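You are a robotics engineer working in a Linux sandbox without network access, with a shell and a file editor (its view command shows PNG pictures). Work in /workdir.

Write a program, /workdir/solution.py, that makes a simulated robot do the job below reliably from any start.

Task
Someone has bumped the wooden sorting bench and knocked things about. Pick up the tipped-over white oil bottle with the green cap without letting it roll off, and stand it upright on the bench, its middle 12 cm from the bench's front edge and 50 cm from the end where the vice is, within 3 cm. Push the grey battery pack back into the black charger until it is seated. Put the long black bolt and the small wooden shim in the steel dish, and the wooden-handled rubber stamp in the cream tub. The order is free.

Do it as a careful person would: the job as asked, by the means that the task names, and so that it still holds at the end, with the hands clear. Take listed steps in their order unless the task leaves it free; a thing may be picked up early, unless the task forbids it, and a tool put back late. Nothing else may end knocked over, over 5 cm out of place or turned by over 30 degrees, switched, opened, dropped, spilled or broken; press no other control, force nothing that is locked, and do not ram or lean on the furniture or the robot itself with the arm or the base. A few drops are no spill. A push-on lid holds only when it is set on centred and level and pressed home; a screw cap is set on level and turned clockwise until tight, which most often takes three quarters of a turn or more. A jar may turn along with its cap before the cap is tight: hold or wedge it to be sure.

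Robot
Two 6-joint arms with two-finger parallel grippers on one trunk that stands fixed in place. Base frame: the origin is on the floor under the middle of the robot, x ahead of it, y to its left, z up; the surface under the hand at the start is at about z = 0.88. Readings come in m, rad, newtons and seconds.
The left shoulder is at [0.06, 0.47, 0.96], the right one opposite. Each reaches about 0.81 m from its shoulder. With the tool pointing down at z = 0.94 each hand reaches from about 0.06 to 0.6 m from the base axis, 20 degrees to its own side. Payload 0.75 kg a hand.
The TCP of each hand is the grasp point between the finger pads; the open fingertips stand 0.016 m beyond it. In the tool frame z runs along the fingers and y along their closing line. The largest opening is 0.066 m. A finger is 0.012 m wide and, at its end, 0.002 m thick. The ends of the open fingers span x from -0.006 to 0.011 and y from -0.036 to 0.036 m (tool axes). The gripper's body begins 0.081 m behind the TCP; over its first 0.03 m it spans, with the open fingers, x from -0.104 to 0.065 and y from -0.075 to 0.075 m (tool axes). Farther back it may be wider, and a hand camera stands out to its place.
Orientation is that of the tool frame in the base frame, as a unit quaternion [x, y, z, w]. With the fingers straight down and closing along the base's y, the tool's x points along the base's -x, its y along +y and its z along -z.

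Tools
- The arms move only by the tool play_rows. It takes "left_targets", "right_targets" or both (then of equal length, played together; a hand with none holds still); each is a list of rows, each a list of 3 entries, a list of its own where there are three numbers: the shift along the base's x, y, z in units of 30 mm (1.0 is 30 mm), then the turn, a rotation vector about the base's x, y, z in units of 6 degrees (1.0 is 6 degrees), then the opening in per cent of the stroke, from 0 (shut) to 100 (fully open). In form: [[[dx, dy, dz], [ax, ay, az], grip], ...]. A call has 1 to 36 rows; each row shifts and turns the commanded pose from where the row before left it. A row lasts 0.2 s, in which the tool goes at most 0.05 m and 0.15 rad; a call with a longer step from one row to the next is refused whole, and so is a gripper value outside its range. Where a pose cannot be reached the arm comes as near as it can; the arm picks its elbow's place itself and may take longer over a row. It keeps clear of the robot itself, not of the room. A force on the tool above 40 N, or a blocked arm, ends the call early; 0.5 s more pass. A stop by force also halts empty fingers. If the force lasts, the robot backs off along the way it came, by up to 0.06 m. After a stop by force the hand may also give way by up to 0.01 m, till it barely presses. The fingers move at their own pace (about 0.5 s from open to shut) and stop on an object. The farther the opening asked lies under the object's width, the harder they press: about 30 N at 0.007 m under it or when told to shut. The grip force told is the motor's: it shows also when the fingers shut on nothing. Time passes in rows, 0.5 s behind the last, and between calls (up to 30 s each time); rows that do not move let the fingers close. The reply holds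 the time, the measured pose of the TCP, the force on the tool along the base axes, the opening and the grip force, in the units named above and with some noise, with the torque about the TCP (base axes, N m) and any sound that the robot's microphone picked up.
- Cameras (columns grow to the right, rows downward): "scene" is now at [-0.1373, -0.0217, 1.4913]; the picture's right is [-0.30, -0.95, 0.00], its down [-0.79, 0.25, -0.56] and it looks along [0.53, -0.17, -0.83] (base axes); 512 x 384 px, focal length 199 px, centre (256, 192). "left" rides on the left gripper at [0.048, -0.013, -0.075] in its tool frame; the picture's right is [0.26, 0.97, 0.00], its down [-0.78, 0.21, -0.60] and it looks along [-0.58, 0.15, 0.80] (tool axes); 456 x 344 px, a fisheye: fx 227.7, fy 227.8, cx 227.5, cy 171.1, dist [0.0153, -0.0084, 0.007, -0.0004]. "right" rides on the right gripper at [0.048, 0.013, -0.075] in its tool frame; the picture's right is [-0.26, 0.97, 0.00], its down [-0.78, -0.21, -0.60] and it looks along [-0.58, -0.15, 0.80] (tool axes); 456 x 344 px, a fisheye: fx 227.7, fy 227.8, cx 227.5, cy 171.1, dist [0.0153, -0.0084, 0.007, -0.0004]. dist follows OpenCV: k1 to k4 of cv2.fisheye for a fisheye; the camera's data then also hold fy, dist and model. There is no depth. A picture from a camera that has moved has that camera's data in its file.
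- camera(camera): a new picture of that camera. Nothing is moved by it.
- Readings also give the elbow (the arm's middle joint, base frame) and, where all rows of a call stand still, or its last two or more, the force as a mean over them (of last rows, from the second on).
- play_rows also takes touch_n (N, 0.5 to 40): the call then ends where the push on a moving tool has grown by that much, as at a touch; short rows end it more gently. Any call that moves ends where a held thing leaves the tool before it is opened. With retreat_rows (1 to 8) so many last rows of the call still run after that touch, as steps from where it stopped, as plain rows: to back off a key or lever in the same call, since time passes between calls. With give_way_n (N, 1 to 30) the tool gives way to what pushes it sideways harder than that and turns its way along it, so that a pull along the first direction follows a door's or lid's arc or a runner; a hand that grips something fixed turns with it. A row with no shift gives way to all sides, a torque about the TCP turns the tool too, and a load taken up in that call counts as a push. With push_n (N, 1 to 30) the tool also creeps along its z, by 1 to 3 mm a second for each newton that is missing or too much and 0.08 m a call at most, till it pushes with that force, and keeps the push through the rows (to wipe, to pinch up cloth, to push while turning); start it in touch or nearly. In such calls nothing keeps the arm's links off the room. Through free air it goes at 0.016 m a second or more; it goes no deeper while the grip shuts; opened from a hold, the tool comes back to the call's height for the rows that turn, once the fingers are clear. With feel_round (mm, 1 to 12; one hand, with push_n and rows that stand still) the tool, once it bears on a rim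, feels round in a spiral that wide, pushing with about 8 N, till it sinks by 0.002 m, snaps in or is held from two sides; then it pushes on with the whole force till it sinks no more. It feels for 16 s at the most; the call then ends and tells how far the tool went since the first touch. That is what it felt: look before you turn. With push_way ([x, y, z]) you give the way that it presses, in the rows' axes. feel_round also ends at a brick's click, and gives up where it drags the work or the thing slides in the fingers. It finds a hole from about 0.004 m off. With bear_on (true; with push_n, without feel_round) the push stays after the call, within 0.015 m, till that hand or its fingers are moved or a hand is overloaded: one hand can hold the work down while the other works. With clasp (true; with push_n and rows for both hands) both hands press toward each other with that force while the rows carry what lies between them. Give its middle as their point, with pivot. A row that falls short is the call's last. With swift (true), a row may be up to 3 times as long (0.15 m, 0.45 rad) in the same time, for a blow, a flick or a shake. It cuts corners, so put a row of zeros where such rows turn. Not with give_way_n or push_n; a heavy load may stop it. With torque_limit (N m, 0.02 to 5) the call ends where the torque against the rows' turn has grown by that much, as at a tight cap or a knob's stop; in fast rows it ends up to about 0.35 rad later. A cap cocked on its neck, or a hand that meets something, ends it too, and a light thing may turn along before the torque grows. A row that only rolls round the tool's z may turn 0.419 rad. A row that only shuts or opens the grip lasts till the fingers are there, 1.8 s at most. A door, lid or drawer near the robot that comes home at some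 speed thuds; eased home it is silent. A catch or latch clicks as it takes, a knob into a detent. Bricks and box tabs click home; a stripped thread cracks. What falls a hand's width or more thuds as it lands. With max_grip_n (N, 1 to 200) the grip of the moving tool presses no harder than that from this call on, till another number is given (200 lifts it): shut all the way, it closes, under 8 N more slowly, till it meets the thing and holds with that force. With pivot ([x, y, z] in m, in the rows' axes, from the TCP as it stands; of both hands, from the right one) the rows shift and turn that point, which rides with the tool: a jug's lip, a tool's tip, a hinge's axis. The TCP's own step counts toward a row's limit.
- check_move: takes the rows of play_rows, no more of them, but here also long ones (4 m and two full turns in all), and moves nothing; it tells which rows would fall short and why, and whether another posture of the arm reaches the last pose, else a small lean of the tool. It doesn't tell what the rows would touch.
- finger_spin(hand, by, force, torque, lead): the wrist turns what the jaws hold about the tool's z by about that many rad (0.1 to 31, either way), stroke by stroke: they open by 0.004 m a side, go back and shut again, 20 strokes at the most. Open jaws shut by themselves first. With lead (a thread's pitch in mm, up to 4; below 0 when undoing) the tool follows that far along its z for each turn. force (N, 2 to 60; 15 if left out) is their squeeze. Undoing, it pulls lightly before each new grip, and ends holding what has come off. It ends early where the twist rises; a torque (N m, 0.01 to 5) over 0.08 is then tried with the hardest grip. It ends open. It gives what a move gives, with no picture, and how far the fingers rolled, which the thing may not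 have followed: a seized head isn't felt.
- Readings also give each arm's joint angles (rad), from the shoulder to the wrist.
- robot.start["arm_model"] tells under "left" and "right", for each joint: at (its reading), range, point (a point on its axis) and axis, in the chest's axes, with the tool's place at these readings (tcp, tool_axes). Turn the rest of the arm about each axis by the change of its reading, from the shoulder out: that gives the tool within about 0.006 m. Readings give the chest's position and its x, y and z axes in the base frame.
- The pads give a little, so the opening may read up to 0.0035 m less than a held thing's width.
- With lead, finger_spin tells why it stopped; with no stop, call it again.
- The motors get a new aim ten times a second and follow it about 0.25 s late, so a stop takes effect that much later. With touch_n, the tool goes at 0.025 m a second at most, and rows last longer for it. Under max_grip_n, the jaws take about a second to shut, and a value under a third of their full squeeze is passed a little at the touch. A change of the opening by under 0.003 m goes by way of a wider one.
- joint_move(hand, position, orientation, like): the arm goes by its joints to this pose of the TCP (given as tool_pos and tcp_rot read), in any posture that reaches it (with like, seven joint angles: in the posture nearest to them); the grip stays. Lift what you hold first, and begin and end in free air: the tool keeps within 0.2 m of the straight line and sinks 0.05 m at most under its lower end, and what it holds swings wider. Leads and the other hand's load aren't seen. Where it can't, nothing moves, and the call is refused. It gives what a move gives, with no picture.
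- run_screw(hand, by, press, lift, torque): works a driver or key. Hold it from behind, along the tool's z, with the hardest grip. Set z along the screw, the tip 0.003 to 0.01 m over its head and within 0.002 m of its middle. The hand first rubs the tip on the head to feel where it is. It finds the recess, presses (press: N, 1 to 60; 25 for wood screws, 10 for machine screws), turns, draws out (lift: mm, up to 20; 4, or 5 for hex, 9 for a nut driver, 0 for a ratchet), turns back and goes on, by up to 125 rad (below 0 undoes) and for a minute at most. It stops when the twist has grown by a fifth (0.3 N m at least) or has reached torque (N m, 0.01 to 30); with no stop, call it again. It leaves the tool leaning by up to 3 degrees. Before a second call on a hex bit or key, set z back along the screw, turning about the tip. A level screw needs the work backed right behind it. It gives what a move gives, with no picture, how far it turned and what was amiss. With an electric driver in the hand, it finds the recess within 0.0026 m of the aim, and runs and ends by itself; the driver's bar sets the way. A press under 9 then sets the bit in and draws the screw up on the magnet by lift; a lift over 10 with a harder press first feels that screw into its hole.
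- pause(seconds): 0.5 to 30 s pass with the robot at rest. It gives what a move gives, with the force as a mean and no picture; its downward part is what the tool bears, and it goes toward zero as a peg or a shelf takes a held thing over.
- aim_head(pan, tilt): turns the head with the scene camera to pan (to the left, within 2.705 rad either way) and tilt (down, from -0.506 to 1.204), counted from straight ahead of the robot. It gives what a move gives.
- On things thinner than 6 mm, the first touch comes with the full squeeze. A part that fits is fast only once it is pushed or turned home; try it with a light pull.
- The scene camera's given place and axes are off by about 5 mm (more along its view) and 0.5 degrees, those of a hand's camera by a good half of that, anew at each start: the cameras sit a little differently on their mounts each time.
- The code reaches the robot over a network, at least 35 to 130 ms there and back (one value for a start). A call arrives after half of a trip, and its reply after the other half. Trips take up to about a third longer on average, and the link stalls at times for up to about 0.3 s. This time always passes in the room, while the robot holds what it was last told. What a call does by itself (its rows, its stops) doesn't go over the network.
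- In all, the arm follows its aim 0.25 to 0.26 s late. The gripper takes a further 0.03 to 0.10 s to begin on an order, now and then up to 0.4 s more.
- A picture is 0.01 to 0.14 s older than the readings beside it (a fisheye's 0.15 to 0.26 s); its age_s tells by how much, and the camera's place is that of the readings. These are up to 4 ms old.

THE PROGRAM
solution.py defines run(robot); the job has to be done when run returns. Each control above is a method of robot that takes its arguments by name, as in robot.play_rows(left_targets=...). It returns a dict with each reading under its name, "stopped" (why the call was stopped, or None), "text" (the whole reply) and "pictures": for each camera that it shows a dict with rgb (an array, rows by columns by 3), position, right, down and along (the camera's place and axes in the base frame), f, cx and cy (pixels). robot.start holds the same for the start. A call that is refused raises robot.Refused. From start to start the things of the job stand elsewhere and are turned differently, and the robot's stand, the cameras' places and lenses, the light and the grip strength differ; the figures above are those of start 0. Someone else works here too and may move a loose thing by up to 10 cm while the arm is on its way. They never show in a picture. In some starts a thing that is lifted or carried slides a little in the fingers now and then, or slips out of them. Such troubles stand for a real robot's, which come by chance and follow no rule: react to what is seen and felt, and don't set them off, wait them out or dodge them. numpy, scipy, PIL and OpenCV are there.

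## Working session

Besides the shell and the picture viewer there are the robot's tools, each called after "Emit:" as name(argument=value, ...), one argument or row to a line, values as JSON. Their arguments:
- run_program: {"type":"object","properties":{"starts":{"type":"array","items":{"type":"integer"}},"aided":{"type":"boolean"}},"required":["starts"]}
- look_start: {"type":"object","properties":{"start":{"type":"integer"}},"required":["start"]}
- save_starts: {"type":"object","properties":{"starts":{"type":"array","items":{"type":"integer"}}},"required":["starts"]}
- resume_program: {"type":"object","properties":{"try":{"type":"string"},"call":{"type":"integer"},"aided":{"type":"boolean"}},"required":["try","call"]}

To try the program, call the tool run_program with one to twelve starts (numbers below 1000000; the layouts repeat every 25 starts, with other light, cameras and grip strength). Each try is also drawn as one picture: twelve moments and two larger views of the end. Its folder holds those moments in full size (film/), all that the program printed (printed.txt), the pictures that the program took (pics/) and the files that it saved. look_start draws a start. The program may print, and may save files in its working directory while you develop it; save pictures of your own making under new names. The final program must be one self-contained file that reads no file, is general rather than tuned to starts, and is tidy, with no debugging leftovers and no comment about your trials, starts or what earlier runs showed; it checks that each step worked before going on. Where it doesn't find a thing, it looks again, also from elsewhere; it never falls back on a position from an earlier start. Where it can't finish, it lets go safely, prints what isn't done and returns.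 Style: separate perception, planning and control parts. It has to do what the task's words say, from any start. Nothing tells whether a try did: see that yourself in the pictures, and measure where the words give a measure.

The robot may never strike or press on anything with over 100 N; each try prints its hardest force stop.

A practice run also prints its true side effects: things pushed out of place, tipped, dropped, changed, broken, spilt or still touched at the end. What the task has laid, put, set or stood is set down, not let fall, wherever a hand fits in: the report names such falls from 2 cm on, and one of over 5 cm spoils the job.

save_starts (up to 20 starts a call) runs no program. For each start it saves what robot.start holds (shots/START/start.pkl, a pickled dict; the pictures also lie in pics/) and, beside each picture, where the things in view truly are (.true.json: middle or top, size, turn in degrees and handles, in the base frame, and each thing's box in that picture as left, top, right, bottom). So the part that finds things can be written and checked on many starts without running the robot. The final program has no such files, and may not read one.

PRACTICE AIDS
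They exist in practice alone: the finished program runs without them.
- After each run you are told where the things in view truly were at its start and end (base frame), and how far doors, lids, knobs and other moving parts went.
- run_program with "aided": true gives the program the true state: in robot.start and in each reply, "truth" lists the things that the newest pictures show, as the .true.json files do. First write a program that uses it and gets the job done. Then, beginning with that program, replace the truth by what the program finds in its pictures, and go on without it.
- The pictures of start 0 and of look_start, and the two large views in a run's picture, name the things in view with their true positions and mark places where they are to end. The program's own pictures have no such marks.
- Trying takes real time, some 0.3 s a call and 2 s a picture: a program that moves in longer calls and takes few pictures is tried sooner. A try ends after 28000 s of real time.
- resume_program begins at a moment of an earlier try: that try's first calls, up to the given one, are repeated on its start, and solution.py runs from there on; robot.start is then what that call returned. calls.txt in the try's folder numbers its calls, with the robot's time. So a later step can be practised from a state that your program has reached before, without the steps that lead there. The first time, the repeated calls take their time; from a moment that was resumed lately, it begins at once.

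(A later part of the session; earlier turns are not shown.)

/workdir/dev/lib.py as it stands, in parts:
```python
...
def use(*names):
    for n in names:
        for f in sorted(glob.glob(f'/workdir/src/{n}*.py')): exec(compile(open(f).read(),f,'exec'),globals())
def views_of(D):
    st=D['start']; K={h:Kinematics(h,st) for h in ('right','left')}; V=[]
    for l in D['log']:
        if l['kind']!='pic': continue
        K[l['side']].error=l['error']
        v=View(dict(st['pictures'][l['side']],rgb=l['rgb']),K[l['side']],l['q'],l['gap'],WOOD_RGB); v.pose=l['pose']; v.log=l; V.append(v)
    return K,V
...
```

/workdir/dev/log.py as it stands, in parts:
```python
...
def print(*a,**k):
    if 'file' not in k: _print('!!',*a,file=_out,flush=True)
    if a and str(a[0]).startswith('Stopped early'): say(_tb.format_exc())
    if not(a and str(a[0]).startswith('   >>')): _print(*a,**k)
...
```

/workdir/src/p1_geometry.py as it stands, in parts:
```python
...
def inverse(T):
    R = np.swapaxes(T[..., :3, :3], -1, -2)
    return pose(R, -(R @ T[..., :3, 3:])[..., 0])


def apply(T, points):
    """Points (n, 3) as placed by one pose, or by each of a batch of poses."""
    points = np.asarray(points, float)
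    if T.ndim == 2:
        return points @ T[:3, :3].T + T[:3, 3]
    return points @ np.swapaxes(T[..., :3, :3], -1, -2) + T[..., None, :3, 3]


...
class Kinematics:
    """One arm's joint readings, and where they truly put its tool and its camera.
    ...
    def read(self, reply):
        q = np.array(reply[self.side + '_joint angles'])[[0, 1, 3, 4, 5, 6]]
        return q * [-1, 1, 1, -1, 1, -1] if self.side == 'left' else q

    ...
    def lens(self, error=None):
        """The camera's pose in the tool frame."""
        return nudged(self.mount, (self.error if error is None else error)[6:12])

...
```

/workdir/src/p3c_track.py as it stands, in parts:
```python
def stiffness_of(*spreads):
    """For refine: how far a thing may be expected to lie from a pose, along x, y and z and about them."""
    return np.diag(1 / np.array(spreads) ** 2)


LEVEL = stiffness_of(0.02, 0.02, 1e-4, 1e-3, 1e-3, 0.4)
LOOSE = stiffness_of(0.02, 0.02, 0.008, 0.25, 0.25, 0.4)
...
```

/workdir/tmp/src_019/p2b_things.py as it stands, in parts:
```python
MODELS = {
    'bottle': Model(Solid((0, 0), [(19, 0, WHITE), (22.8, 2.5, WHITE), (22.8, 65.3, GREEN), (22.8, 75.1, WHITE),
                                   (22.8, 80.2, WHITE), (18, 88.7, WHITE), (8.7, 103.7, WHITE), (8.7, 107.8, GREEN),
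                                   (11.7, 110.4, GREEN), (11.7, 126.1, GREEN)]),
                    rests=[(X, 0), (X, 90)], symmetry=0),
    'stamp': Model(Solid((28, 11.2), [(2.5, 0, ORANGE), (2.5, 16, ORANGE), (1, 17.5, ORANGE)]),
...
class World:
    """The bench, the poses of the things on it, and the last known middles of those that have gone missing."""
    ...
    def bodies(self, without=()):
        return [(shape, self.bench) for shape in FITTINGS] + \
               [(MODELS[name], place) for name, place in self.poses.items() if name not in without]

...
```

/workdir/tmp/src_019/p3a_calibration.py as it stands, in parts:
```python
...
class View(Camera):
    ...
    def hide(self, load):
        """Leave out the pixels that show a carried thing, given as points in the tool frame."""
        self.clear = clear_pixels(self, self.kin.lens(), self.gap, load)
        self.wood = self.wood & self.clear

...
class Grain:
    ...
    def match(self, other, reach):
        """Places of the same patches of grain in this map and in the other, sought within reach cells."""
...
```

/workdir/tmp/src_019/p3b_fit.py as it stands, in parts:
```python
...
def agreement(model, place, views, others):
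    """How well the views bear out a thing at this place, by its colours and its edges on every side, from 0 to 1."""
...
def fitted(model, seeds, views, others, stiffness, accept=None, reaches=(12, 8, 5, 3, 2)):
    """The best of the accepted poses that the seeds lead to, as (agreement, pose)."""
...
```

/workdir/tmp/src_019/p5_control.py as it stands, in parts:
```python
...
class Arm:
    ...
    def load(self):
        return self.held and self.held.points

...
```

View /workdir/tmp/s.png

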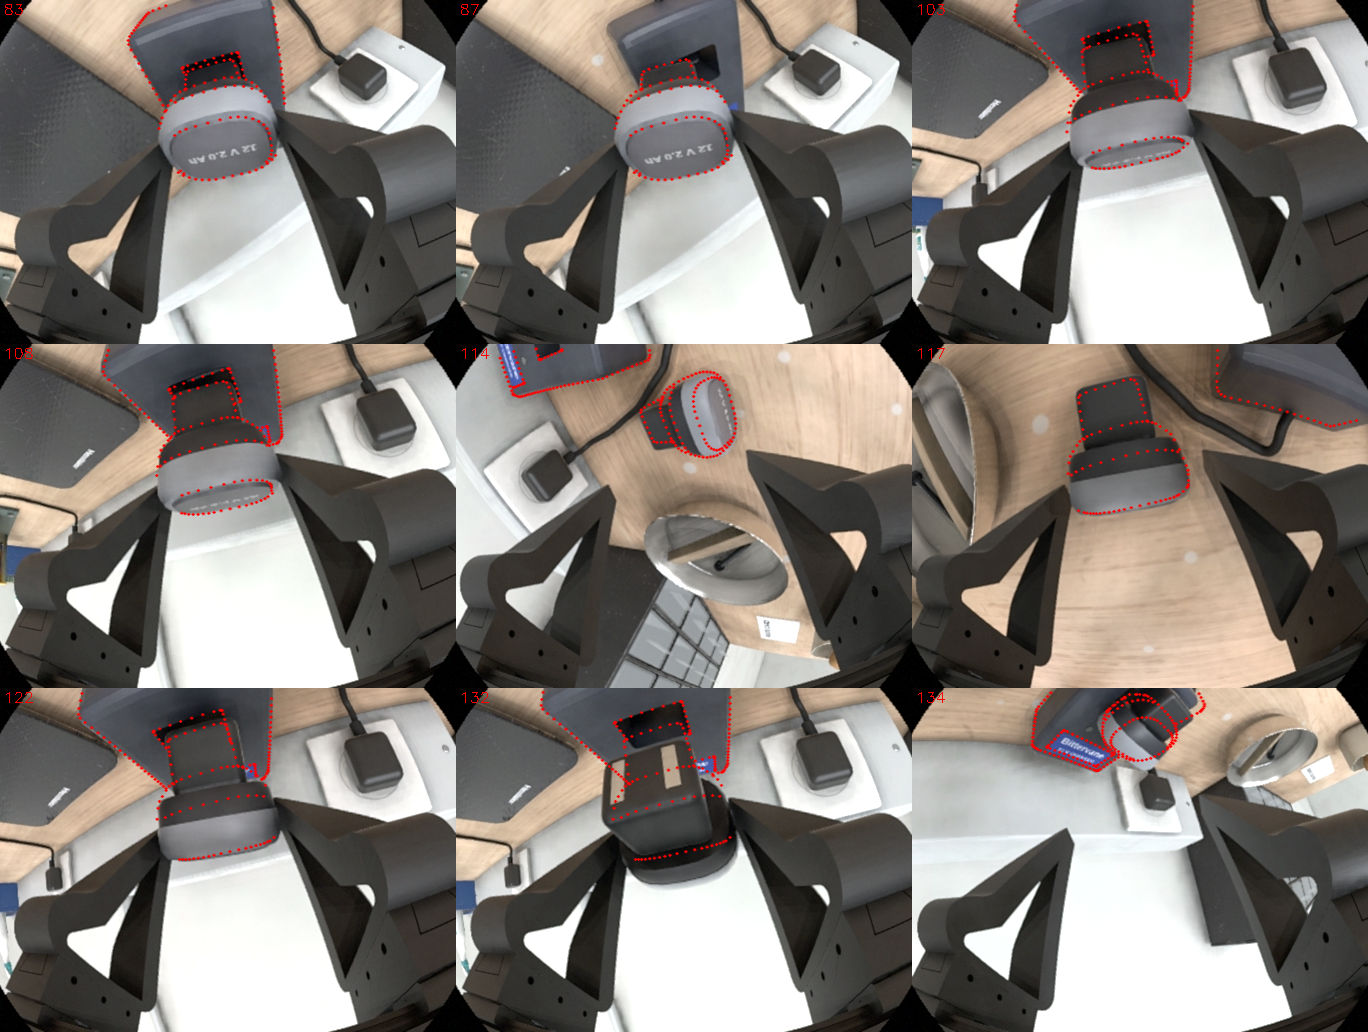

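```bash
cd /workdir; for d in runs/01[6-9]_* runs/02*; do n=$(grep -c "probe" $d/trace.txt); p=$(grep -c "push_home" $d/trace.txt); s=$(grep -c "SLID" $d/trace.txt); echo -n "$(basename $d):$((n/3))/$p/$s$([ -f $d/log.pkl ] && echo '*') "; done; echo; python3 - <<'E'
import json,glob,collections
c=collections.Counter()
for f in glob.glob('/workdir/shots/*/pics/*.true.json')+glob.glob('/workdir/shots/*/*.true.json'):
    d=json.load(open(f)); d=d if isinstance(d,list) else d.get('things',d)
    for t in d:
        if t['name'] in('spare battery pack','rubber stamp','battery charger'): c[t['name'],t.get('tilt')]+=1
print(c)
E
du -sh runs; df -h /workdir | tail -1
```

```text
016_start10:0/0/1 016_start14:0/0/0* 016_start15:2/0/3 016_start16:0/0/3* 016_start17:6/0/8 016_start18:0/0/2* 016_start4:0/0/6 017_start19:0/0/3 017_start20:0/0/2* 017_start21:1/0/7 017_start22:0/0/0* 017_start23:0/0/1* 017_start24:0/0/0* 018_start10:2/0/2 018_start4:0/0/2 019_start29:0/2/1* 019_start35:0/1/2* 019_start54:0/1/6* 019_start60:0/1/2* 020_start104:2/1/3* 020_start110:1/1/3* 020_start29:1/1/1* 020_start54:1/1/2* 020_start79:3/1/3* 020_start85:8/1/1* 021_start104:1/1/1* 021_start54:5/1/0* 021_start79:5/1/2* 021_start85:4/1/1* 022_start129:1/1/0* 022_start135:18/3/4* 022_start154:5/1/7* 022_start160:8/1/4* 022_start54:7/1/5* 
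Counter({('rubber stamp', 0): 120, ('spare battery pack', 0): 111, ('battery charger', 0): 93, ('battery charger', 90): 12, ('battery charger', 6): 12, ('battery charger', 8): 3})
2.9G	runs
/dev/vda        252G  4.5G   77G   6% /
```

```bash
cd /workdir; cat > dev/t_probe.py <<'E'
# at each look before a probe: true minus estimated, battery relative to charger
exec(open('/workdir/dev/lib.py').read()); use('p0','p1','p2','p3','p4')
import re
for run in sys.argv[1:]:
  for d in sorted(glob.glob(f'runs/{run}*')):
    try: D=pickle.load(open(d+'/log.pkl','rb'))
    except Exception: continue
    P=[l for l in D['log'] if l['kind']=='pic']; L=open(d+'/trace.txt').read().split('\n'); print(d)
    for k,line in enumerate(L):
        m=re.match(r'   look #(\d+)',line)
        if m and L[k+1].startswith('   probe') and L[k+3].startswith('   probe'):
            i=int(m[1]); l=P[i]; K={h:Kinematics(h,D['start']) for h in ('right','left')}[l['side']]; K.error=l['error']; T={t['name']:t for t in l['truth']}
            if 'spare battery pack' not in T or 'battery charger' not in T: continue
            B=l['pose']@inverse(K.lens())@l['held'][1]; C=l['poses']['charger']; b,c=T['spare battery pack'],T['battery charger']
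            e=((np.array(b['centre'])-apply(B,MODELS['battery'].middle))-(np.array(c['centre'])-apply(C,MODELS['charger'].middle)))@C[:3,:3]*1e3
            yaw=lambda R:np.degrees(np.arctan2(R[1,0],R[0,0])); w=lambda a:(a+90)%180-90
            pr=[np.array(L[k+j].split('[')[1][:-1].split(),float) for j in(1,3)]
            tool=l['pose']@inverse(K.lens())
            print('  #%d err %s yawerr b %.0f c %.0f tilt b %d/%.0f c %d/%.0f | touch %s land %s %s lean %.0f q2 %.2f gap %.1f'%(i,e.round(1),w(b['yaw']-yaw(B)),w(c['yaw']-yaw(C)),b['tilt'],np.degrees(np.arccos(B[2,2])),c['tilt'],np.degrees(np.arccos(C[2,2])),pr[0],pr[1],'IN' if pr[1][2]<21 else '',np.degrees(np.arccos(-tool[2,2])),l['q'][2],l['gap']*1e3))
E
python3 dev/t_probe.py 020 021 022
```

```text
runs/020_start104
  #84 err [ 1.  -0.4  1. ] yawerr b 1 c -1 tilt b 21/22 c 22/22 | touch [ 2.4 -1.3 27.6] land [ 3.2 -3.3 25. ]  lean 29 q2 1.20 gap 49.6
  #101 err [0.5 1.7 1. ] yawerr b 0 c 0 tilt b 9/8 c 7/7 | touch [-0.7 -0.6 26.2] land [ 0.4 -0.6 16.7] IN lean 26 q2 0.93 gap 49.4
runs/020_start110
  #85 err [-0.  -0.7 -0.3] yawerr b -1 c -0 tilt b 21/22 c 22/22 | touch [ 0.7 -1.3 27.2] land [-0.2 -0.7 15.9] IN lean 28 q2 0.86 gap 49.8
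runs/020_start29
  #83 err [0.5 1.  0.9] yawerr b 1 c -0 tilt b 21/22 c 21/22 | touch [-1.1  1.3 22.4] land [-1.1 -0.2 12.6] IN lean 29 q2 1.19 gap 49.3
runs/020_start54
  #86 err [ 1.1 -0.2 -0.8] yawerr b 1 c -0 tilt b 21/21 c 21/22 | touch [-1.6 -0.4 24.6] land [-1.5  0.4 15.5] IN lean 28 q2 1.12 gap 49.3
runs/020_start79
  #78 err [-0.5 -0.4  1.6] yawerr b 0 c 0 tilt b 21/22 c 21/22 | touch [ 0.5  0.3 26.2] land [ 2.  -3.1 24.9]  lean 29 q2 1.14 gap 49.5
  #79 err [-12.2   3.6  11.3] yawerr b 0 c 2 tilt b 21/22 c 7/22 | touch [-3.  -0.7 26.3] land [ 0.6 -3.2 25.1]  lean 30 q2 1.14 gap 49.5
  #96 err [-0.8  1.2  1.3] yawerr b 5 c 1 tilt b 7/7 c 6/7 | touch [-0.4  0.1 26.2] land [-0.3  1.3 12.3] IN lean 28 q2 0.98 gap 50.5
runs/020_start85
  #80 err [-0.  -0.4 -0.3] yawerr b 1 c -0 tilt b 22/22 c 22/22 | touch [-0.4 -1.7 27.5] land [ 2.  -3.  26.4]  lean 33 q2 0.94 gap 49.5
  #81 err [-8.9  3.7 10. ] yawerr b 1 c -0 tilt b 22/22 c 6/22 | touch [ 0.5 -1.4 25.6] land [ 1.1 -1.9 21.3]  lean 33 q2 0.95 gap 49.5
  #82 err [-5.9  7.9 11.9] yawerr b 0 c -0 tilt b 22/22 c 4/22 | touch [-3.5  0.1 23.9] land [ 0.5 -3.6 22. ]  lean 33 q2 0.94 gap 49.5
  #83 err [-4.6  9.1 12.2] yawerr b 1 c -1 tilt b 22/22 c 3/22 | touch [-2.4  0.7 25.4] land [ 0.2 -1.6 21.9]  lean 33 q2 0.96 gap 49.5
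  #84 err [-4.2  8.9 11.4] yawerr b 1 c -1 tilt b 22/22 c 4/22 | touch [ 0.  -1.4 27.1] land [ 2.2 -3.8 22.8]  lean 32 q2 0.96 gap 49.5
  #85 err [-4.8  7.7 11.8] yawerr b 1 c -1 tilt b 22/22 c 4/22 | touch [-3.1 -0.3 25.9] land [ 0.2 -2.4 22.3]  lean 33 q2 0.95 gap 49.5
  #104 err [0.2 0.9 0.3] yawerr b -2 c 1 tilt b 5/4 c 3/4 | touch [-0.6 -1.  23.7] land [ 0.2 -1.7 23.4]  lean 45 q2 0.94 gap 49.6
  #105 err [0.8 3.1 0.4] yawerr b -2 c 2 tilt b 4/4 c 2/4 | touch [-1.8  2.6 20.5] land [-0.7  0.6 16.2] IN lean 46 q2 0.94 gap 49.5
runs/021_start104
  #85 err [ 1.8 -0.1 -0.8] yawerr b 1 c -3 tilt b 21/22 c 21/22 | touch [-1.   0.5 23.5] land [-1.3 -0.3 13. ] IN lean 29 q2 1.10 gap 49.5
runs/021_start54
  #78 err [ 0.6 -1.6  0.8] yawerr b 0 c -2 tilt b 21/22 c 21/21 | touch [-0.1 -0.9 26.2] land [ 2.7 -3.4 24.8]  lean 29 q2 1.14 gap 49.3
  #79 err [-8.7  2.2 10.1] yawerr b 1 c -1 tilt b 21/22 c 7/21 | touch [-1.7 -0.9 26.5] land [-0.5 -2.3 23.8]  lean 29 q2 1.13 gap 49.3
  #80 err [-13.    0.2  12.1] yawerr b 0 c 3 tilt b 21/22 c 7/21 | touch [-2.5 -0.7 25.5] land [-0.7 -2.  24.6]  lean 29 q2 1.13 gap 49.3
  #97 err [ 0.1 -1.9  0.2] yawerr b 0 c -0 tilt b 7/7 c 6/7 | touch [ 0.5  0.  27.1] land [ 0.1 -0.7 26.1]  lean 28 q2 0.96 gap 49.3
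  #98 err [-0.4 -1.3  1. ] yawerr b -0 c 0 tilt b 6/7 c 6/7 | touch [-1.2  1.5 27.5] land [-1.4  1.8 11.6] IN lean 28 q2 0.94 gap 49.3
runs/021_start79
  #79 err [-0.7 -1.8  1.1] yawerr b 0 c 1 tilt b 21/21 c 21/22 | touch [-0.9 -1.5 28.2] land [-0.5 -2.7 26.2]  lean 29 q2 1.09 gap 49.4
  #80 err [-9.9  2.3 10.8] yawerr b 1 c 1 tilt b 22/22 c 7/22 | touch [-2.4 -2.1 25.7] land [-1.9 -2.4 25. ]  lean 29 q2 1.09 gap 49.4
  #81 err [-13.8  -3.5  12.3] yawerr b 1 c 7 tilt b 22/22 c 6/22 | touch [-1.9 -1.7 26.3] land [-2.4 -2.7 23.3]  lean 29 q2 1.09 gap 49.4
  #82 err [-21.5  -8.6  15.7] yawerr b 1 c 14 tilt b 22/22 c 6/22 | touch [-2.2 -1.3 27. ] land [-0.6 -2.6 26.1]  lean 29 q2 1.10 gap 49.4
  #99 err [0.8 0.2 1.1] yawerr b 2 c 0 tilt b 6/6 c 6/5 | touch [-0.   0.8 24.2] land [-0.1 -0.6 16. ] IN lean 24 q2 0.97 gap 50.0
runs/021_start85
  #91 err [-1.4 -1.   0.5] yawerr b -3 c 1 tilt b 9/9 c 8/9 | touch [ 1.2 -1.3 27. ] land [ 0.1 -1.5 24.9]  lean 46 q2 0.92 gap 49.7
  #92 err [0.4 2.6 2.8] yawerr b -3 c 2 tilt b 9/9 c 7/9 | touch [ 0.  -0.8 24.9] land [-0.3 -0.7 23.3]  lean 46 q2 0.91 gap 49.7
  #93 err [-0.   2.9  1. ] yawerr b -3 c 3 tilt b 9/9 c 6/9 | touch [-0.   0.7 25.2] land [ 0.8 -0.4 23.7]  lean 46 q2 0.91 gap 49.7
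  #94 err [-0.   3.2  2.2] yawerr b -2 c 2 tilt b 9/9 c 6/9 | touch [ 0.4  1.3 28.8] land [-1.9  0.7 15.4] IN lean 46 q2 0.90 gap 49.7
runs/022_start129
  #78 err [-0.  -0.7  0.5] yawerr b 1 c -0 tilt b 20/22 c 21/22 | touch [-1.1  0.3 26.7] land [-0.8  2.3 12.7] IN lean 29 q2 1.20 gap 49.6
runs/022_start135
  #83 err [ 0.6 -1.3 -0.1] yawerr b -1 c -0 tilt b 22/22 c 22/22 | touch [-0.3 -1.2 27.5] land [ 3.7 -2.5 26.4]  lean 29 q2 0.91 gap 49.4
  #84 err [-7.1  2.   7.4] yawerr b -0 c 1 tilt b 21/22 c 7/22 | touch [ 0.9 -1.9 30. ] land [ 1.3 -2.3 21.8]  lean 29 q2 0.91 gap 49.4
  #85 err [-8.4  5.2 11.3] yawerr b -1 c 1 tilt b 22/22 c 4/22 | touch [-0.9 -1.3 26.6] land [ 4.2 -1.5 22.9]  lean 29 q2 0.91 gap 49.4
  #86 err [-7.3  6.4 12.1] yawerr b -0 c 1 tilt b 22/22 c 4/22 | touch [ 1.2 -0.8 26.9] land [ 1.4 -2.3 22. ]  lean 29 q2 0.90 gap 49.4
  #103 err [ 0.9 -1.1  1.3] yawerr b -7 c 1 tilt b 5/4 c 3/4 | touch [-0.9 -1.6 25.3] land [-0.9 -1.3 22.8]  lean 41 q2 0.81 gap 50.9
  #104 err [ 0.5 -1.4 -0.8] yawerr b -7 c 1 tilt b 2/1 c 4/4 | touch [-0.1  0.2 26.2] land [-0.6 -0.8 22.8]  lean 42 q2 0.78 gap 50.9
  #105 err [-0.3 -0.7  0.1] yawerr b -7 c -0 tilt b 3/3 c 3/4 | touch [ 0.8 -0.5 25.2] land [ 2.  -1.1 22.7]  lean 39 q2 0.69 gap 50.7
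  #106 err [0.9 0.1 0.4] yawerr b -6 c 1 tilt b 3/4 c 3/4 | touch [-0.2  3.4 26.3] land [ 0.1  1.5 23.4]  lean 38 q2 0.71 gap 50.7
  #107 err [0.6 1.7 1.8] yawerr b -6 c 4 tilt b 6/4 c 2/4 | touch [-1.7  2.1 25.2] land [-1.6 -0.6 22.1]  lean 38 q2 0.72 gap 50.4
  #108 err [ 0.4 -1.8 -0.1] yawerr b -6 c 1 tilt b 7/4 c 3/4 | touch [ 0.9 -0.5 21.1] land [ 1.  -0.4 21.8]  lean 38 q2 0.67 gap 50.5
  #122 err [0.7 2.6 0.1] yawerr b -1 c 0 tilt b 19/4 c 4/4 | touch [ 0.1 -0.9 26.2] land [ 0.4 -2.1 24.5]  lean 46 q2 0.97 gap 50.0
  #123 err [ 0.6  1.1 -0.6] yawerr b -2 c -0 tilt b 19/4 c 4/4 | touch [ 0.2 -1.1 27. ] land [ 0.5 -1.2 24.4]  lean 46 q2 0.98 gap 50.0
  #124 err [1.7 3.9 0.1] yawerr b -1 c 0 tilt b 19/4 c 4/4 | touch [-0.4  0.4 25.9] land [ 0.7 -0.  24.2]  lean 46 q2 0.99 gap 50.0
  #125 err [1.1 3.5 0.4] yawerr b -1 c 1 tilt b 19/4 c 4/4 | touch [-0.4  0.7 26.4] land [-0.2 -0.9 24.2]  lean 46 q2 0.99 gap 50.0
  #126 err [0.2 2.8 0.3] yawerr b -1 c 1 tilt b 19/4 c 4/4 | touch [ 1.1  0.5 28.3] land [ 1.4 -0.1 24.4]  lean 47 q2 0.99 gap 50.0
  #127 err [0.7 3.7 0.3] yawerr b -1 c 1 tilt b 19/4 c 4/4 | touch [-2.6  0.4 23.7] land [-2.6 -1.1 20.1] IN lean 46 q2 0.99 gap 50.0
  #130 err [-0.6 10.   7. ] yawerr b -0 c 1 tilt b 47/4 c 4/4 | touch [-0.1 -0.3 26.7] land [ 0.3 -1.  16.6] IN lean 46 q2 1.03 gap 49.7
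  #132 err [ 0.5 11.7 14.8] yawerr b 0 c 0 tilt b 76/4 c 4/4 | touch [ 0.5 -0.1 28.3] land [ 0.9 -0.3 17.5] IN lean 47 q2 1.01 gap 49.7
runs/022_start154
  #78 err [ 0.  -0.5  1.3] yawerr b 0 c 0 tilt b 21/22 c 21/22 | touch [-0.3 -1.3 27.3] land [ 1.9 -2.5 25.3]  lean 29 q2 1.12 gap 49.6
  #79 err [-9.4  0.9 11.6] yawerr b 0 c 0 tilt b 20/22 c 7/22 | touch [-1.8 -0.2 26.4] land [-2.1 -3.1 24.3]  lean 29 q2 1.11 gap 49.6
  #80 err [-15.6  -4.7  13.5] yawerr b 0 c 8 tilt b 21/22 c 6/22 | touch [-2.4 -2.1 27. ] land [-5.6 -3.8 22.1]  lean 29 q2 1.11 gap 49.6
  #81 err [-21.4 -10.8  16.9] yawerr b 0 c 12 tilt b 21/22 c 6/22 | touch [-1.5 -1.4 27.4] land [-2.9 -4.1 23.4]  lean 29 q2 1.11 gap 49.6
  #98 err [-0.2 -1.2 -0.4] yawerr b 1 c 1 tilt b 3/3 c 5/6 | touch [-0.8  0.4 27. ] land [-0.2  0.6 14.4] IN lean 24 q2 0.93 gap 49.3
runs/022_start160
  #80 err [-0.3 -1.6 -1.2] yawerr b -5 c -0 tilt b 8/8 c 8/8 | touch [-0.7 -1.  27.3] land [-0.6 -1.8 25.5]  lean 42 q2 0.85 gap 50.5
  #81 err [0.5 0.4 0.9] yawerr b -5 c 0 tilt b 5/4 c 7/8 | touch [-0.4 -0.2 28.6] land [-0.7 -1.8 23.9]  lean 42 q2 0.85 gap 50.3
  #82 err [0.7 3.4 0.5] yawerr b -4 c 1 tilt b 14/12 c 6/8 | touch [ 0.2 -0.2 25.2] land [ 0.9 -0.3 22.4]  lean 38 q2 0.71 gap 50.3
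  #83 err [0.8 4.5 1.8] yawerr b -4 c 2 tilt b 8/8 c 5/8 | touch [-0.9  1.1 23.1] land [-0.7  0.3 21.4]  lean 42 q2 0.87 gap 50.0
  #84 err [0.1 4.7 3. ] yawerr b -4 c 3 tilt b 8/8 c 5/8 | touch [ 1.7  1.8 29.5] land [ 2.  -0.1 23.5]  lean 42 q2 0.88 gap 50.0
  #85 err [-0.1  5.   2. ] yawerr b -4 c 4 tilt b 7/8 c 5/8 | touch [-0.5  1.9 26. ] land [ 0.7  1.3 22.1]  lean 43 q2 0.86 gap 50.0
  #97 err [ 0.3  0.8 -0.1] yawerr b -1 c -1 tilt b 1/5 c 4/5 | touch [-0.   0.  26.8] land [ 0.7 -1.3 25.4]  lean 62 q2 1.27 gap 49.5
  #98 err [0.4 0.8 0.8] yawerr b -0 c -1 tilt b 1/5 c 5/5 | touch [ 0.1  1.2 26.1] land [-1.6  0.5 16.9] IN lean 62 q2 1.30 gap 49.5
runs/022_start54
  #91 err [0.2 1.3 0.4] yawerr b -1 c 1 tilt b 22/22 c 21/22 | touch [-1.  -1.4 27.1] land [ 1.5 -2.7 26.3]  lean 29 q2 1.14 gap 49.5
  #92 err [-1.3 -0.2  4.6] yawerr b -0 c 5 tilt b 21/22 c 8/22 | touch [ 2.   0.5 31. ] land [ 4.4 -3.5 27.5]  lean 29 q2 1.13 gap 49.5
  #93 err [-1.9  0.7  9. ] yawerr b 0 c 11 tilt b 21/21 c 6/22 | touch [ 1.6 -1.6 29.7] land [ 2.8 -3.2 28.9]  lean 29 q2 1.13 gap 49.5
  #94 err [ 1.2 -0.4  6.8] yawerr b -1 c 4 tilt b 21/22 c 6/22 | touch [ 0.8 -1.8 30.1] land [ 3.3 -3.3 28. ]  lean 29 q2 1.16 gap 49.5
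  #95 err [-1.7  0.5  8.4] yawerr b -1 c 10 tilt b 21/22 c 6/22 | touch [ 0.7 -1.3 29. ] land [ 4.8 -4.5 27.9]  lean 29 q2 1.10 gap 49.5
  #96 err [-0.1  1.   7.1] yawerr b 0 c 7 tilt b 22/22 c 5/22 | touch [ 1.4 -1.2 28.7] land [ 3.  -3.5 27.2]  lean 29 q2 1.16 gap 49.5
  #108 err [ 0.8 -1.   0.6] yawerr b 1 c 1 tilt b 7/6 c 5/6 | touch [-1.6  0.5 21.9] land [-0.3  0.8 13.9] IN lean 24 q2 0.87 gap 49.4
```

```bash
cd /workdir; cat > dev/t_watch.py <<'E'
# single-view refits of the thing in focus, with several priors, against truth
exec(open('/workdir/dev/lib.py').read()); use('p0','p1','p2','p3','p4')
TN=dict(battery='spare battery pack',charger='battery charger',stamp='rubber stamp',shim='wooden shim',tub='empty plastic tub')
name=sys.argv[1]; STILL=stiffness_of(0.02,0.02,1e-4,1e-3,1e-3,0.01)
yaw=lambda R:np.degrees(np.arctan2(R[1,0],R[0,0])); w=lambda a:(a+90)%180-90
for run in sys.argv[2:]:
  for d in sorted(glob.glob(f'runs/{run}*')):
    try: D=pickle.load(open(d+'/log.pkl','rb'))
    except Exception: continue
    P=[l for l in D['log'] if l['kind']=='pic']
    for i,l in enumerate(P):
        if l.get('focus')==name and name in P[i-1].get('poses',{}) and l['truth']:
            t=[t for t in l['truth'] if t['name']==TN[name]]
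            if not t or t[0]['tilt']>30: continue
            t=t[0]; K,(v,)=views_of(dict(D,log=[l])); W=World(D['bench']); W.poses=dict(P[i-1]['poses']); known=W.poses[name]; m=MODELS[name]
            if l.get('held'): v.hide(apply(l['held'][1],MODELS[l['held'][0]].points))
            s='%s #%d before yaw %+.0f tilt %d/%.0f sc %.2f'%(d[5:],i,w(yaw(known)-t['yaw']),t['tilt'],np.degrees(np.arccos(known[2,2])),agreement(m,known,[v],W.bodies([name])))
            for st in (STILL,LEVEL,LOOSE):
                sc,pl=fitted(m,[known],[v],W.bodies([name]),st,reaches=(8,5,3,2,1.5))
                if pl is not None: s+=' | %.2f yaw %+.0f t %.0f e %s'%(sc,w(yaw(pl)-t['yaw']),np.degrees(np.arccos(pl[2,2])),((apply(pl,m.middle)-t['centre'])*1e3).round().astype(int))
            print(s,flush=True)
E
python3 dev/t_watch.py battery 016 017 019 020 021 022
```

```text
016_start14 #57 before yaw +1 tilt 0/0 sc 0.85 | 0.87 yaw +1 t 0 e [-1  1 -1] | 0.86 yaw -0 t 0 e [-1  1 -1] | 0.88 yaw -0 t 2 e [ 0  1 -1]
016_start14 #58 before yaw -0 tilt 0/0 sc 0.84 | 0.84 yaw -0 t 0 e [-1  1 -1] | 0.84 yaw +1 t 0 e [-1  1 -1] | 0.85 yaw +0 t 2 e [-1  1 -1]
016_start16 #55 before yaw +1 tilt 0/0 sc 0.90 | 0.90 yaw +1 t 0 e [ 2  4 -1] | 0.91 yaw +1 t 0 e [ 2  4 -1] | 0.91 yaw +1 t 3 e [ 1  5 -2]
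016_start16 #56 before yaw +1 tilt 0/0 sc 0.90 | 0.90 yaw +1 t 0 e [ 2  4 -1] | 0.91 yaw +1 t 0 e [ 2  4 -1] | 0.91 yaw +1 t 1 e [ 2  4 -1]
016_start18 #66 before yaw +0 tilt 0/0 sc 0.86 | 0.88 yaw +0 t 0 e [ 0  2 -1] | 0.85 yaw -2 t 0 e [ 0  2 -1] | 0.87 yaw -2 t 2 e [ 1  2 -1]
016_start18 #67 before yaw -2 tilt 0/0 sc 0.76 | 0.78 yaw -2 t 0 e [ 0  2 -1] | 0.77 yaw +1 t 0 e [ 0  2 -1] | 0.79 yaw -0 t 2 e [-1  2  0]
017_start20 #56 before yaw -0 tilt 0/0 sc 0.86 | 0.87 yaw -0 t 0 e [-4 -1 -1] | 0.86 yaw -2 t 0 e [-4 -1 -1] | 0.90 yaw -1 t 1 e [-3 -1 -1]
017_start20 #57 before yaw -2 tilt 0/0 sc 0.63 | 0.65 yaw -2 t 0 e [-4 -1 -1] | 0.67 yaw +2 t 0 e [-4 -1 -1] | 0.69 yaw +4 t 1 e [-5 -1  0]
017_start22 #57 before yaw -0 tilt 0/0 sc 0.75 | 0.76 yaw -0 t 0 e [-2  0 -1] | 0.75 yaw +1 t 0 e [-2  0 -1] | 0.76 yaw +1 t 1 e [-1  0 -1]
017_start22 #58 before yaw +0 tilt 0/0 sc 0.72 | 0.74 yaw +0 t 0 e [-1  0 -1] | 0.73 yaw -2 t 0 e [-1  0 -1] | 0.70 yaw -1 t 1 e [-1  0 -1]
017_start23 #59 before yaw -0 tilt 0/0 sc 0.71 | 0.71 yaw -0 t 0 e [ 0 -4 -1] | 0.71 yaw -0 t 0 e [ 0 -4 -1] | 0.71 yaw -0 t 0 e [ 1 -4 -1]
017_start23 #60 before yaw -0 tilt 0/0 sc 0.72 | 0.72 yaw -0 t 0 e [ 0 -5 -1] | 0.71 yaw -1 t 0 e [ 0 -5 -1] | 0.73 yaw -0 t 1 e [ 0 -5  0]
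017_start24 #55 before yaw +0 tilt 0/0 sc 0.75 | 0.75 yaw +0 t 0 e [-1 -1 -1] | 0.73 yaw +1 t 0 e [-1 -1 -1] | 0.73 yaw +1 t 0 e [-1 -1 -1]
017_start24 #56 before yaw +1 tilt 0/0 sc 0.79 | 0.78 yaw +1 t 0 e [-1 -1 -1] | 0.81 yaw +1 t 0 e [-1 -1 -1] | 0.81 yaw +1 t 1 e [-1 -1 -1]
019_start29 #77 before yaw -1 tilt 0/0 sc 0.70 | 0.71 yaw -1 t 0 e [ 1 -3 -1] | 0.71 yaw +1 t 0 e [ 1 -3 -1] | 0.71 yaw +1 t 1 e [ 2 -3 -1]
019_start29 #78 before yaw +1 tilt 0/0 sc 0.70 | 0.70 yaw +1 t 0 e [ 1 -3 -1] | 0.75 yaw -3 t 0 e [ 2 -3 -1] | 0.67 yaw -1 t 1 e [ 2 -3  0]
019_start29 #95 before yaw -1 tilt 0/0 sc 0.61 | 0.63 yaw -1 t 0 e [ 0 -3 -1] | 0.62 yaw +0 t 0 e [ 0 -3 -1] | 0.63 yaw +1 t 1 e [ 1 -3 -2]
019_start29 #96 before yaw +1 tilt 0/0 sc 0.61 | 0.74 yaw +1 t 0 e [ 0 -4 -1] | 0.74 yaw +0 t 0 e [ 0 -4 -1] | 0.75 yaw +1 t 2 e [ 1 -4 -1]
019_start29 #107 before yaw -2 tilt 7/6 sc 0.16 | 0.58 yaw -2 t 6 e [ 1 -2  0] | 0.57 yaw +9 t 6 e [-1 -2  0] | 0.71 yaw +2 t 6 e [ 0 -4 -1]
019_start29 #108 before yaw +2 tilt 7/6 sc 0.43 | 0.50 yaw +1 t 6 e [ 3 -4 -1] | 0.47 yaw -1 t 6 e [ 3 -4 -1] | 0.66 yaw +0 t 12 e [ 1 -5 -3]
019_start35 #79 before yaw +1 tilt 0/0 sc 0.77 | 0.77 yaw +1 t 0 e [-1  1 -1] | 0.78 yaw +1 t 0 e [-1  1 -1] | 0.77 yaw +1 t 1 e [-1  1 -1]
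019_start35 #80 before yaw +1 tilt 0/0 sc 0.72 | 0.73 yaw +1 t 0 e [-1  1 -1] | 0.76 yaw -1 t 0 e [-1  1 -1] | 0.76 yaw +0 t 1 e [-1  1  0]
019_start54 #119 before yaw +1 tilt 0/0 sc 0.83 | 0.84 yaw +1 t 0 e [ 1 -3 -1] | 0.80 yaw -4 t 0 e [ 2 -4 -1] | 0.88 yaw +0 t 2 e [ 3 -4 -1]
019_start54 #120 before yaw -4 tilt 0/0 sc 0.57 | 0.59 yaw -4 t 0 e [ 3 -4 -1] | 0.57 yaw -9 t 0 e [ 3 -4 -1] | 0.63 yaw -11 t 1 e [ 2 -4  0]
019_start54 #126 before yaw -9 tilt 0/0 sc 0.77 | 0.84 yaw -9 t 0 e [ 2 -4 -1] | 0.86 yaw -4 t 0 e [ 2 -4 -1] | 0.87 yaw -1 t 2 e [ 3 -4 -1]
019_start54 #127 before yaw -4 tilt 0/0 sc 0.61 | 0.62 yaw -4 t 0 e [ 3 -4 -1] | 0.63 yaw -8 t 0 e [ 3 -4 -1] | 0.63 yaw -12 t 1 e [ 2 -4  0]
019_start60 #83 before yaw -0 tilt 0/0 sc 0.78 | 0.77 yaw -0 t 0 e [-1  1 -1] | 0.78 yaw +0 t 0 e [-1  1 -1] | 0.78 yaw +0 t 1 e [-1  1 -1]
019_start60 #84 before yaw +1 tilt 0/0 sc 0.74 | 0.74 yaw +1 t 0 e [-1  1 -1] | 0.77 yaw -1 t 0 e [-1  1 -1] | 0.76 yaw -0 t 1 e [-1  1  0]
020_start104 #80 before yaw +1 tilt 0/0 sc 0.73 | 0.74 yaw +1 t 0 e [ 2 -3 -1] | 0.72 yaw -0 t 0 e [ 2 -3 -1] | 0.72 yaw -0 t 0 e [ 1 -3  0]
020_start104 #81 before yaw -0 tilt 0/0 sc 0.72 | 0.72 yaw -0 t 0 e [ 2 -3 -1] | 0.66 yaw -1 t 0 e [ 2 -3 -1] | 0.75 yaw -1 t 1 e [ 2 -3  0]
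020_start104 #97 before yaw -0 tilt 0/0 sc 0.79 | 0.78 yaw +0 t 0 e [ 0 -4 -1] | 0.81 yaw +1 t 0 e [ 0 -4 -1] | 0.81 yaw +1 t 0 e [ 1 -5 -2]
020_start104 #98 before yaw +2 tilt 0/1 sc 0.73 | 0.83 yaw +2 t 1 e [ 1 -5 -1] | 0.81 yaw -0 t 1 e [ 1 -5 -1] | 0.83 yaw -1 t 1 e [ 1 -5  0]
020_start110 #81 before yaw +0 tilt 0/0 sc 0.79 | 0.79 yaw +0 t 0 e [-1  2 -1] | 0.79 yaw +1 t 0 e [-1  2 -1] | 0.79 yaw +1 t 1 e [-1  2 -1]
020_start110 #82 before yaw +1 tilt 0/0 sc 0.76 | 0.77 yaw +1 t 0 e [-1  1 -1] | 0.79 yaw +1 t 0 e [-1  1 -1] | 0.78 yaw +0 t 1 e [-1  1 -1]
020_start29 #79 before yaw +0 tilt 0/0 sc 0.70 | 0.70 yaw +0 t 0 e [ 2 -4 -1] | 0.69 yaw +2 t 0 e [ 2 -4 -1] | 0.70 yaw +1 t 1 e [ 2 -4 -1]
020_start29 #80 before yaw +2 tilt 0/0 sc 0.73 | 0.74 yaw +2 t 0 e [ 2 -4 -1] | 0.75 yaw -1 t 0 e [ 2 -4 -1] | 0.79 yaw -0 t 1 e [ 2 -4 -1]
020_start54 #82 before yaw +1 tilt 0/0 sc 0.72 | 0.70 yaw +1 t 0 e [ 1 -3 -1] | 0.72 yaw +0 t 0 e [ 1 -3 -1] | 0.73 yaw -0 t 1 e [ 2 -3 -1]
020_start54 #83 before yaw +0 tilt 0/1 sc 0.76 | 0.77 yaw +0 t 1 e [ 2 -3 -1] | 0.76 yaw -1 t 1 e [ 2 -3 -1] | 0.77 yaw -0 t 1 e [ 2 -3  0]
020_start79 #74 before yaw +0 tilt 0/1 sc 0.75 | 0.75 yaw +0 t 1 e [ 1 -3 -1] | 0.75 yaw +0 t 1 e [ 2 -3 -1] | 0.75 yaw -0 t 1 e [ 2 -4 -1]
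020_start79 #75 before yaw +0 tilt 0/1 sc 0.74 | 0.74 yaw +0 t 1 e [ 2 -3 -1] | 0.66 yaw -1 t 1 e [ 2 -3 -1] | 0.78 yaw -1 t 1 e [ 2 -3 -1]
020_start79 #92 before yaw +0 tilt 0/0 sc 0.69 | 0.70 yaw +0 t 0 e [ 0 -4 -1] | 0.70 yaw +0 t 0 e [ 0 -4 -1] | 0.68 yaw -1 t 1 e [ 0 -4 -2]
020_start79 #93 before yaw +0 tilt 0/0 sc 0.70 | 0.71 yaw +0 t 0 e [ 0 -4 -1] | 0.77 yaw -5 t 0 e [ 0 -4 -1] | 0.76 yaw -1 t 2 e [ 0 -4 -1]
020_start85 #76 before yaw +1 tilt 0/0 sc 0.78 | 0.78 yaw +1 t 0 e [-1  1 -1] | 0.76 yaw +1 t 0 e [-1  1 -1] | 0.76 yaw +1 t 1 e [-1  1 -1]
020_start85 #77 before yaw +2 tilt 0/0 sc 0.77 | 0.78 yaw +2 t 0 e [-1  1 -1] | 0.78 yaw -3 t 0 e [-1  1 -1] | 0.81 yaw -0 t 1 e [0 1 0]
020_start85 #100 before yaw -1 tilt 0/0 sc 0.65 | 0.86 yaw -1 t 0 e [ 1  3 -1] | 0.85 yaw +0 t 0 e [ 1  3 -1] | 0.85 yaw +1 t 2 e [1 3 0]
020_start85 #101 before yaw +1 tilt 0/0 sc 0.58 | 0.69 yaw +1 t 0 e [ 1  2 -1] | 0.69 yaw +3 t 0 e [ 1  2 -1] | 0.70 yaw +2 t 2 e [1 2 0]
021_start104 #81 before yaw +0 tilt 0/0 sc 0.76 | 0.75 yaw +0 t 0 e [ 1 -3 -1] | 0.73 yaw -1 t 0 e [ 1 -3 -1] | 0.74 yaw -1 t 0 e [ 1 -3 -1]
021_start104 #82 before yaw -0 tilt 0/0 sc 0.72 | 0.74 yaw -0 t 0 e [ 1 -3 -1] | 0.74 yaw -1 t 0 e [ 1 -3 -1] | 0.76 yaw -0 t 1 e [ 1 -3  0]
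021_start54 #74 before yaw +1 tilt 0/0 sc 0.74 | 0.72 yaw +1 t 0 e [ 2 -4 -1] | 0.72 yaw +0 t 0 e [ 2 -4 -1] | 0.74 yaw -0 t 0 e [ 2 -4 -1]
021_start54 #75 before yaw +0 tilt 0/0 sc 0.74 | 0.74 yaw +0 t 0 e [ 2 -4 -1] | 0.74 yaw -1 t 0 e [ 2 -4 -1] | 0.70 yaw -1 t 1 e [ 2 -4  0]
021_start54 #93 before yaw -1 tilt 0/0 sc 0.37 | 0.59 yaw -1 t 0 e [ 0 -4 -1] | 0.64 yaw +1 t 0 e [ 0 -4 -1] | 0.67 yaw -0 t 1 e [ 0 -4 -2]
021_start54 #94 before yaw +1 tilt 0/0 sc 0.66 | 0.70 yaw +1 t 0 e [ 0 -4 -1] | 0.70 yaw +0 t 0 e [ 0 -4 -1] | 0.73 yaw -1 t 2 e [ 1 -5 -1]
021_start79 #75 before yaw +0 tilt 0/1 sc 0.75 | 0.75 yaw +0 t 1 e [ 2 -3 -1] | 0.75 yaw +1 t 1 e [ 2 -3 -1] | 0.74 yaw +0 t 0 e [ 2 -3 -1]
021_start79 #76 before yaw +1 tilt 0/1 sc 0.74 | 0.75 yaw +1 t 1 e [ 2 -3 -1] | 0.76 yaw -2 t 1 e [ 2 -3 -1] | 0.80 yaw -1 t 1 e [ 2 -3  0]
021_start79 #95 before yaw -0 tilt 0/0 sc 0.69 | 0.67 yaw +0 t 0 e [ 0 -4 -1] | 0.66 yaw +1 t 0 e [ 0 -4 -1] | 0.66 yaw -0 t 1 e [ 0 -3 -2]
021_start79 #96 before yaw +1 tilt 0/0 sc 0.77 | 0.79 yaw +1 t 0 e [ 0 -4 -1] | 0.79 yaw -2 t 0 e [ 0 -4 -1] | 0.82 yaw -1 t 2 e [ 0 -3 -1]
021_start85 #87 before yaw -0 tilt 0/0 sc 0.87 | 0.86 yaw -0 t 0 e [-1  1 -1] | 0.86 yaw -3 t 0 e [-1  1 -1] | 0.89 yaw +1 t 2 e [ 0  1 -1]
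021_start85 #88 before yaw -2 tilt 0/0 sc 0.63 | 0.63 yaw -2 t 0 e [-1  1  0] | 0.66 yaw +3 t 0 e [-1  1  0] | 0.67 yaw +5 t 1 e [-2  1  0]
022_start129 #74 before yaw +0 tilt 0/0 sc 0.75 | 0.75 yaw +0 t 0 e [ 2 -4 -1] | 0.74 yaw -0 t 0 e [ 2 -4 -1] | 0.75 yaw -0 t 0 e [ 2 -3 -1]
022_start129 #75 before yaw -0 tilt 0/0 sc 0.73 | 0.73 yaw -0 t 0 e [ 2 -3 -1] | 0.73 yaw -1 t 0 e [ 2 -3 -1] | 0.77 yaw -1 t 1 e [ 2 -3  0]
022_start135 #79 before yaw +0 tilt 0/0 sc 0.75 | 0.76 yaw +0 t 0 e [-1  1 -1] | 0.76 yaw +1 t 0 e [-1  1 -1] | 0.77 yaw +1 t 1 e [ 0  1 -1]
022_start135 #80 before yaw +1 tilt 0/0 sc 0.75 | 0.75 yaw +1 t 0 e [-1  1 -1] | 0.76 yaw -0 t 0 e [-1  1 -1] | 0.76 yaw +0 t 1 e [0 1 0]
022_start135 #99 before yaw +0 tilt 0/0 sc 0.45 | 0.72 yaw +0 t 0 e [ 1  2 -1] | 0.77 yaw +2 t 0 e [ 0  2 -1] | 0.71 yaw -1 t 2 e [ 2  2 -1]
022_start135 #100 before yaw +1 tilt 0/0 sc 0.69 | 0.68 yaw +1 t 0 e [ 1  2 -1] | 0.67 yaw +8 t 0 e [ 0  2 -1] | 0.72 yaw -1 t 2 e [ 1  2 -1]
022_start154 #74 before yaw +1 tilt 0/0 sc 0.74 | 0.74 yaw +1 t 0 e [ 1 -3 -1] | 0.78 yaw -0 t 0 e [ 1 -3 -1] | 0.78 yaw -0 t 1 e [ 2 -4 -1]
022_start154 #75 before yaw -1 tilt 0/0 sc 0.76 | 0.76 yaw -1 t 0 e [ 2 -3 -1] | 0.76 yaw -1 t 0 e [ 2 -3 -1] | 0.81 yaw -1 t 1 e [ 2 -4 -1]
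022_start154 #94 before yaw -1 tilt 0/0 sc 0.67 | 0.75 yaw -1 t 0 e [-1 -4 -1] | 0.73 yaw -0 t 0 e [-1 -4 -1] | 0.75 yaw -2 t 1 e [ 0 -3 -2]
022_start154 #95 before yaw +0 tilt 0/0 sc 0.80 | 0.80 yaw +0 t 0 e [-1 -4 -1] | 0.80 yaw -2 t 0 e [-1 -4 -1] | 0.81 yaw -1 t 2 e [-1 -4 -1]
022_start160 #76 before yaw +1 tilt 0/0 sc 0.85 | 0.85 yaw +1 t 0 e [-2  1 -1] | 0.85 yaw +1 t 0 e [-2  1 -1] | 0.85 yaw +1 t 1 e [-1  1 -1]
022_start160 #77 before yaw +1 tilt 0/0 sc 0.68 | 0.69 yaw +1 t 0 e [-1  2 -1] | 0.71 yaw +7 t 0 e [-2  2 -1] | 0.73 yaw +7 t 2 e [-1  2  0]
022_start54 #74 before yaw +1 tilt 0/0 sc 0.78 | 0.74 yaw +1 t 0 e [ 2 -4 -1] | 0.75 yaw +0 t 0 e [ 2 -4 -1] | 0.76 yaw +0 t 0 e [ 2 -4 -1]
022_start54 #75 before yaw +0 tilt 0/0 sc 0.73 | 0.73 yaw +0 t 0 e [ 1 -4 -1] | 0.74 yaw -1 t 0 e [ 2 -4 -1] | 0.77 yaw -0 t 1 e [ 2 -4 -1]
022_start54 #87 before yaw +0 tilt 0/0 sc 0.48 | 0.73 yaw +0 t 0 e [ 0 -4 -1] | 0.72 yaw +1 t 0 e [ 0 -4 -1] | 0.73 yaw +1 t 0 e [ 0 -5 -1]
022_start54 #88 before yaw +1 tilt 0/0 sc 0.66 | 0.68 yaw +1 t 0 e [ 0 -5 -1] | 0.69 yaw +0 t 0 e [ 0 -5 -1] | 0.65 yaw -1 t 6 e [-1 -6 -1]
022_start54 #104 before yaw +1 tilt 0/0 sc 0.26 | 0.71 yaw +1 t 0 e [ 0 -5 -1] | 0.71 yaw +1 t 0 e [ 0 -5 -1] | 0.73 yaw -0 t 1 e [ 1 -4 -2]
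022_start54 #105 before yaw +1 tilt 0/0 sc 0.76 | 0.77 yaw +1 t 0 e [ 0 -4 -1] | 0.77 yaw -1 t 0 e [ 0 -4 -1] | 0.79 yaw -1 t 2 e [ 0 -4 -1]
```

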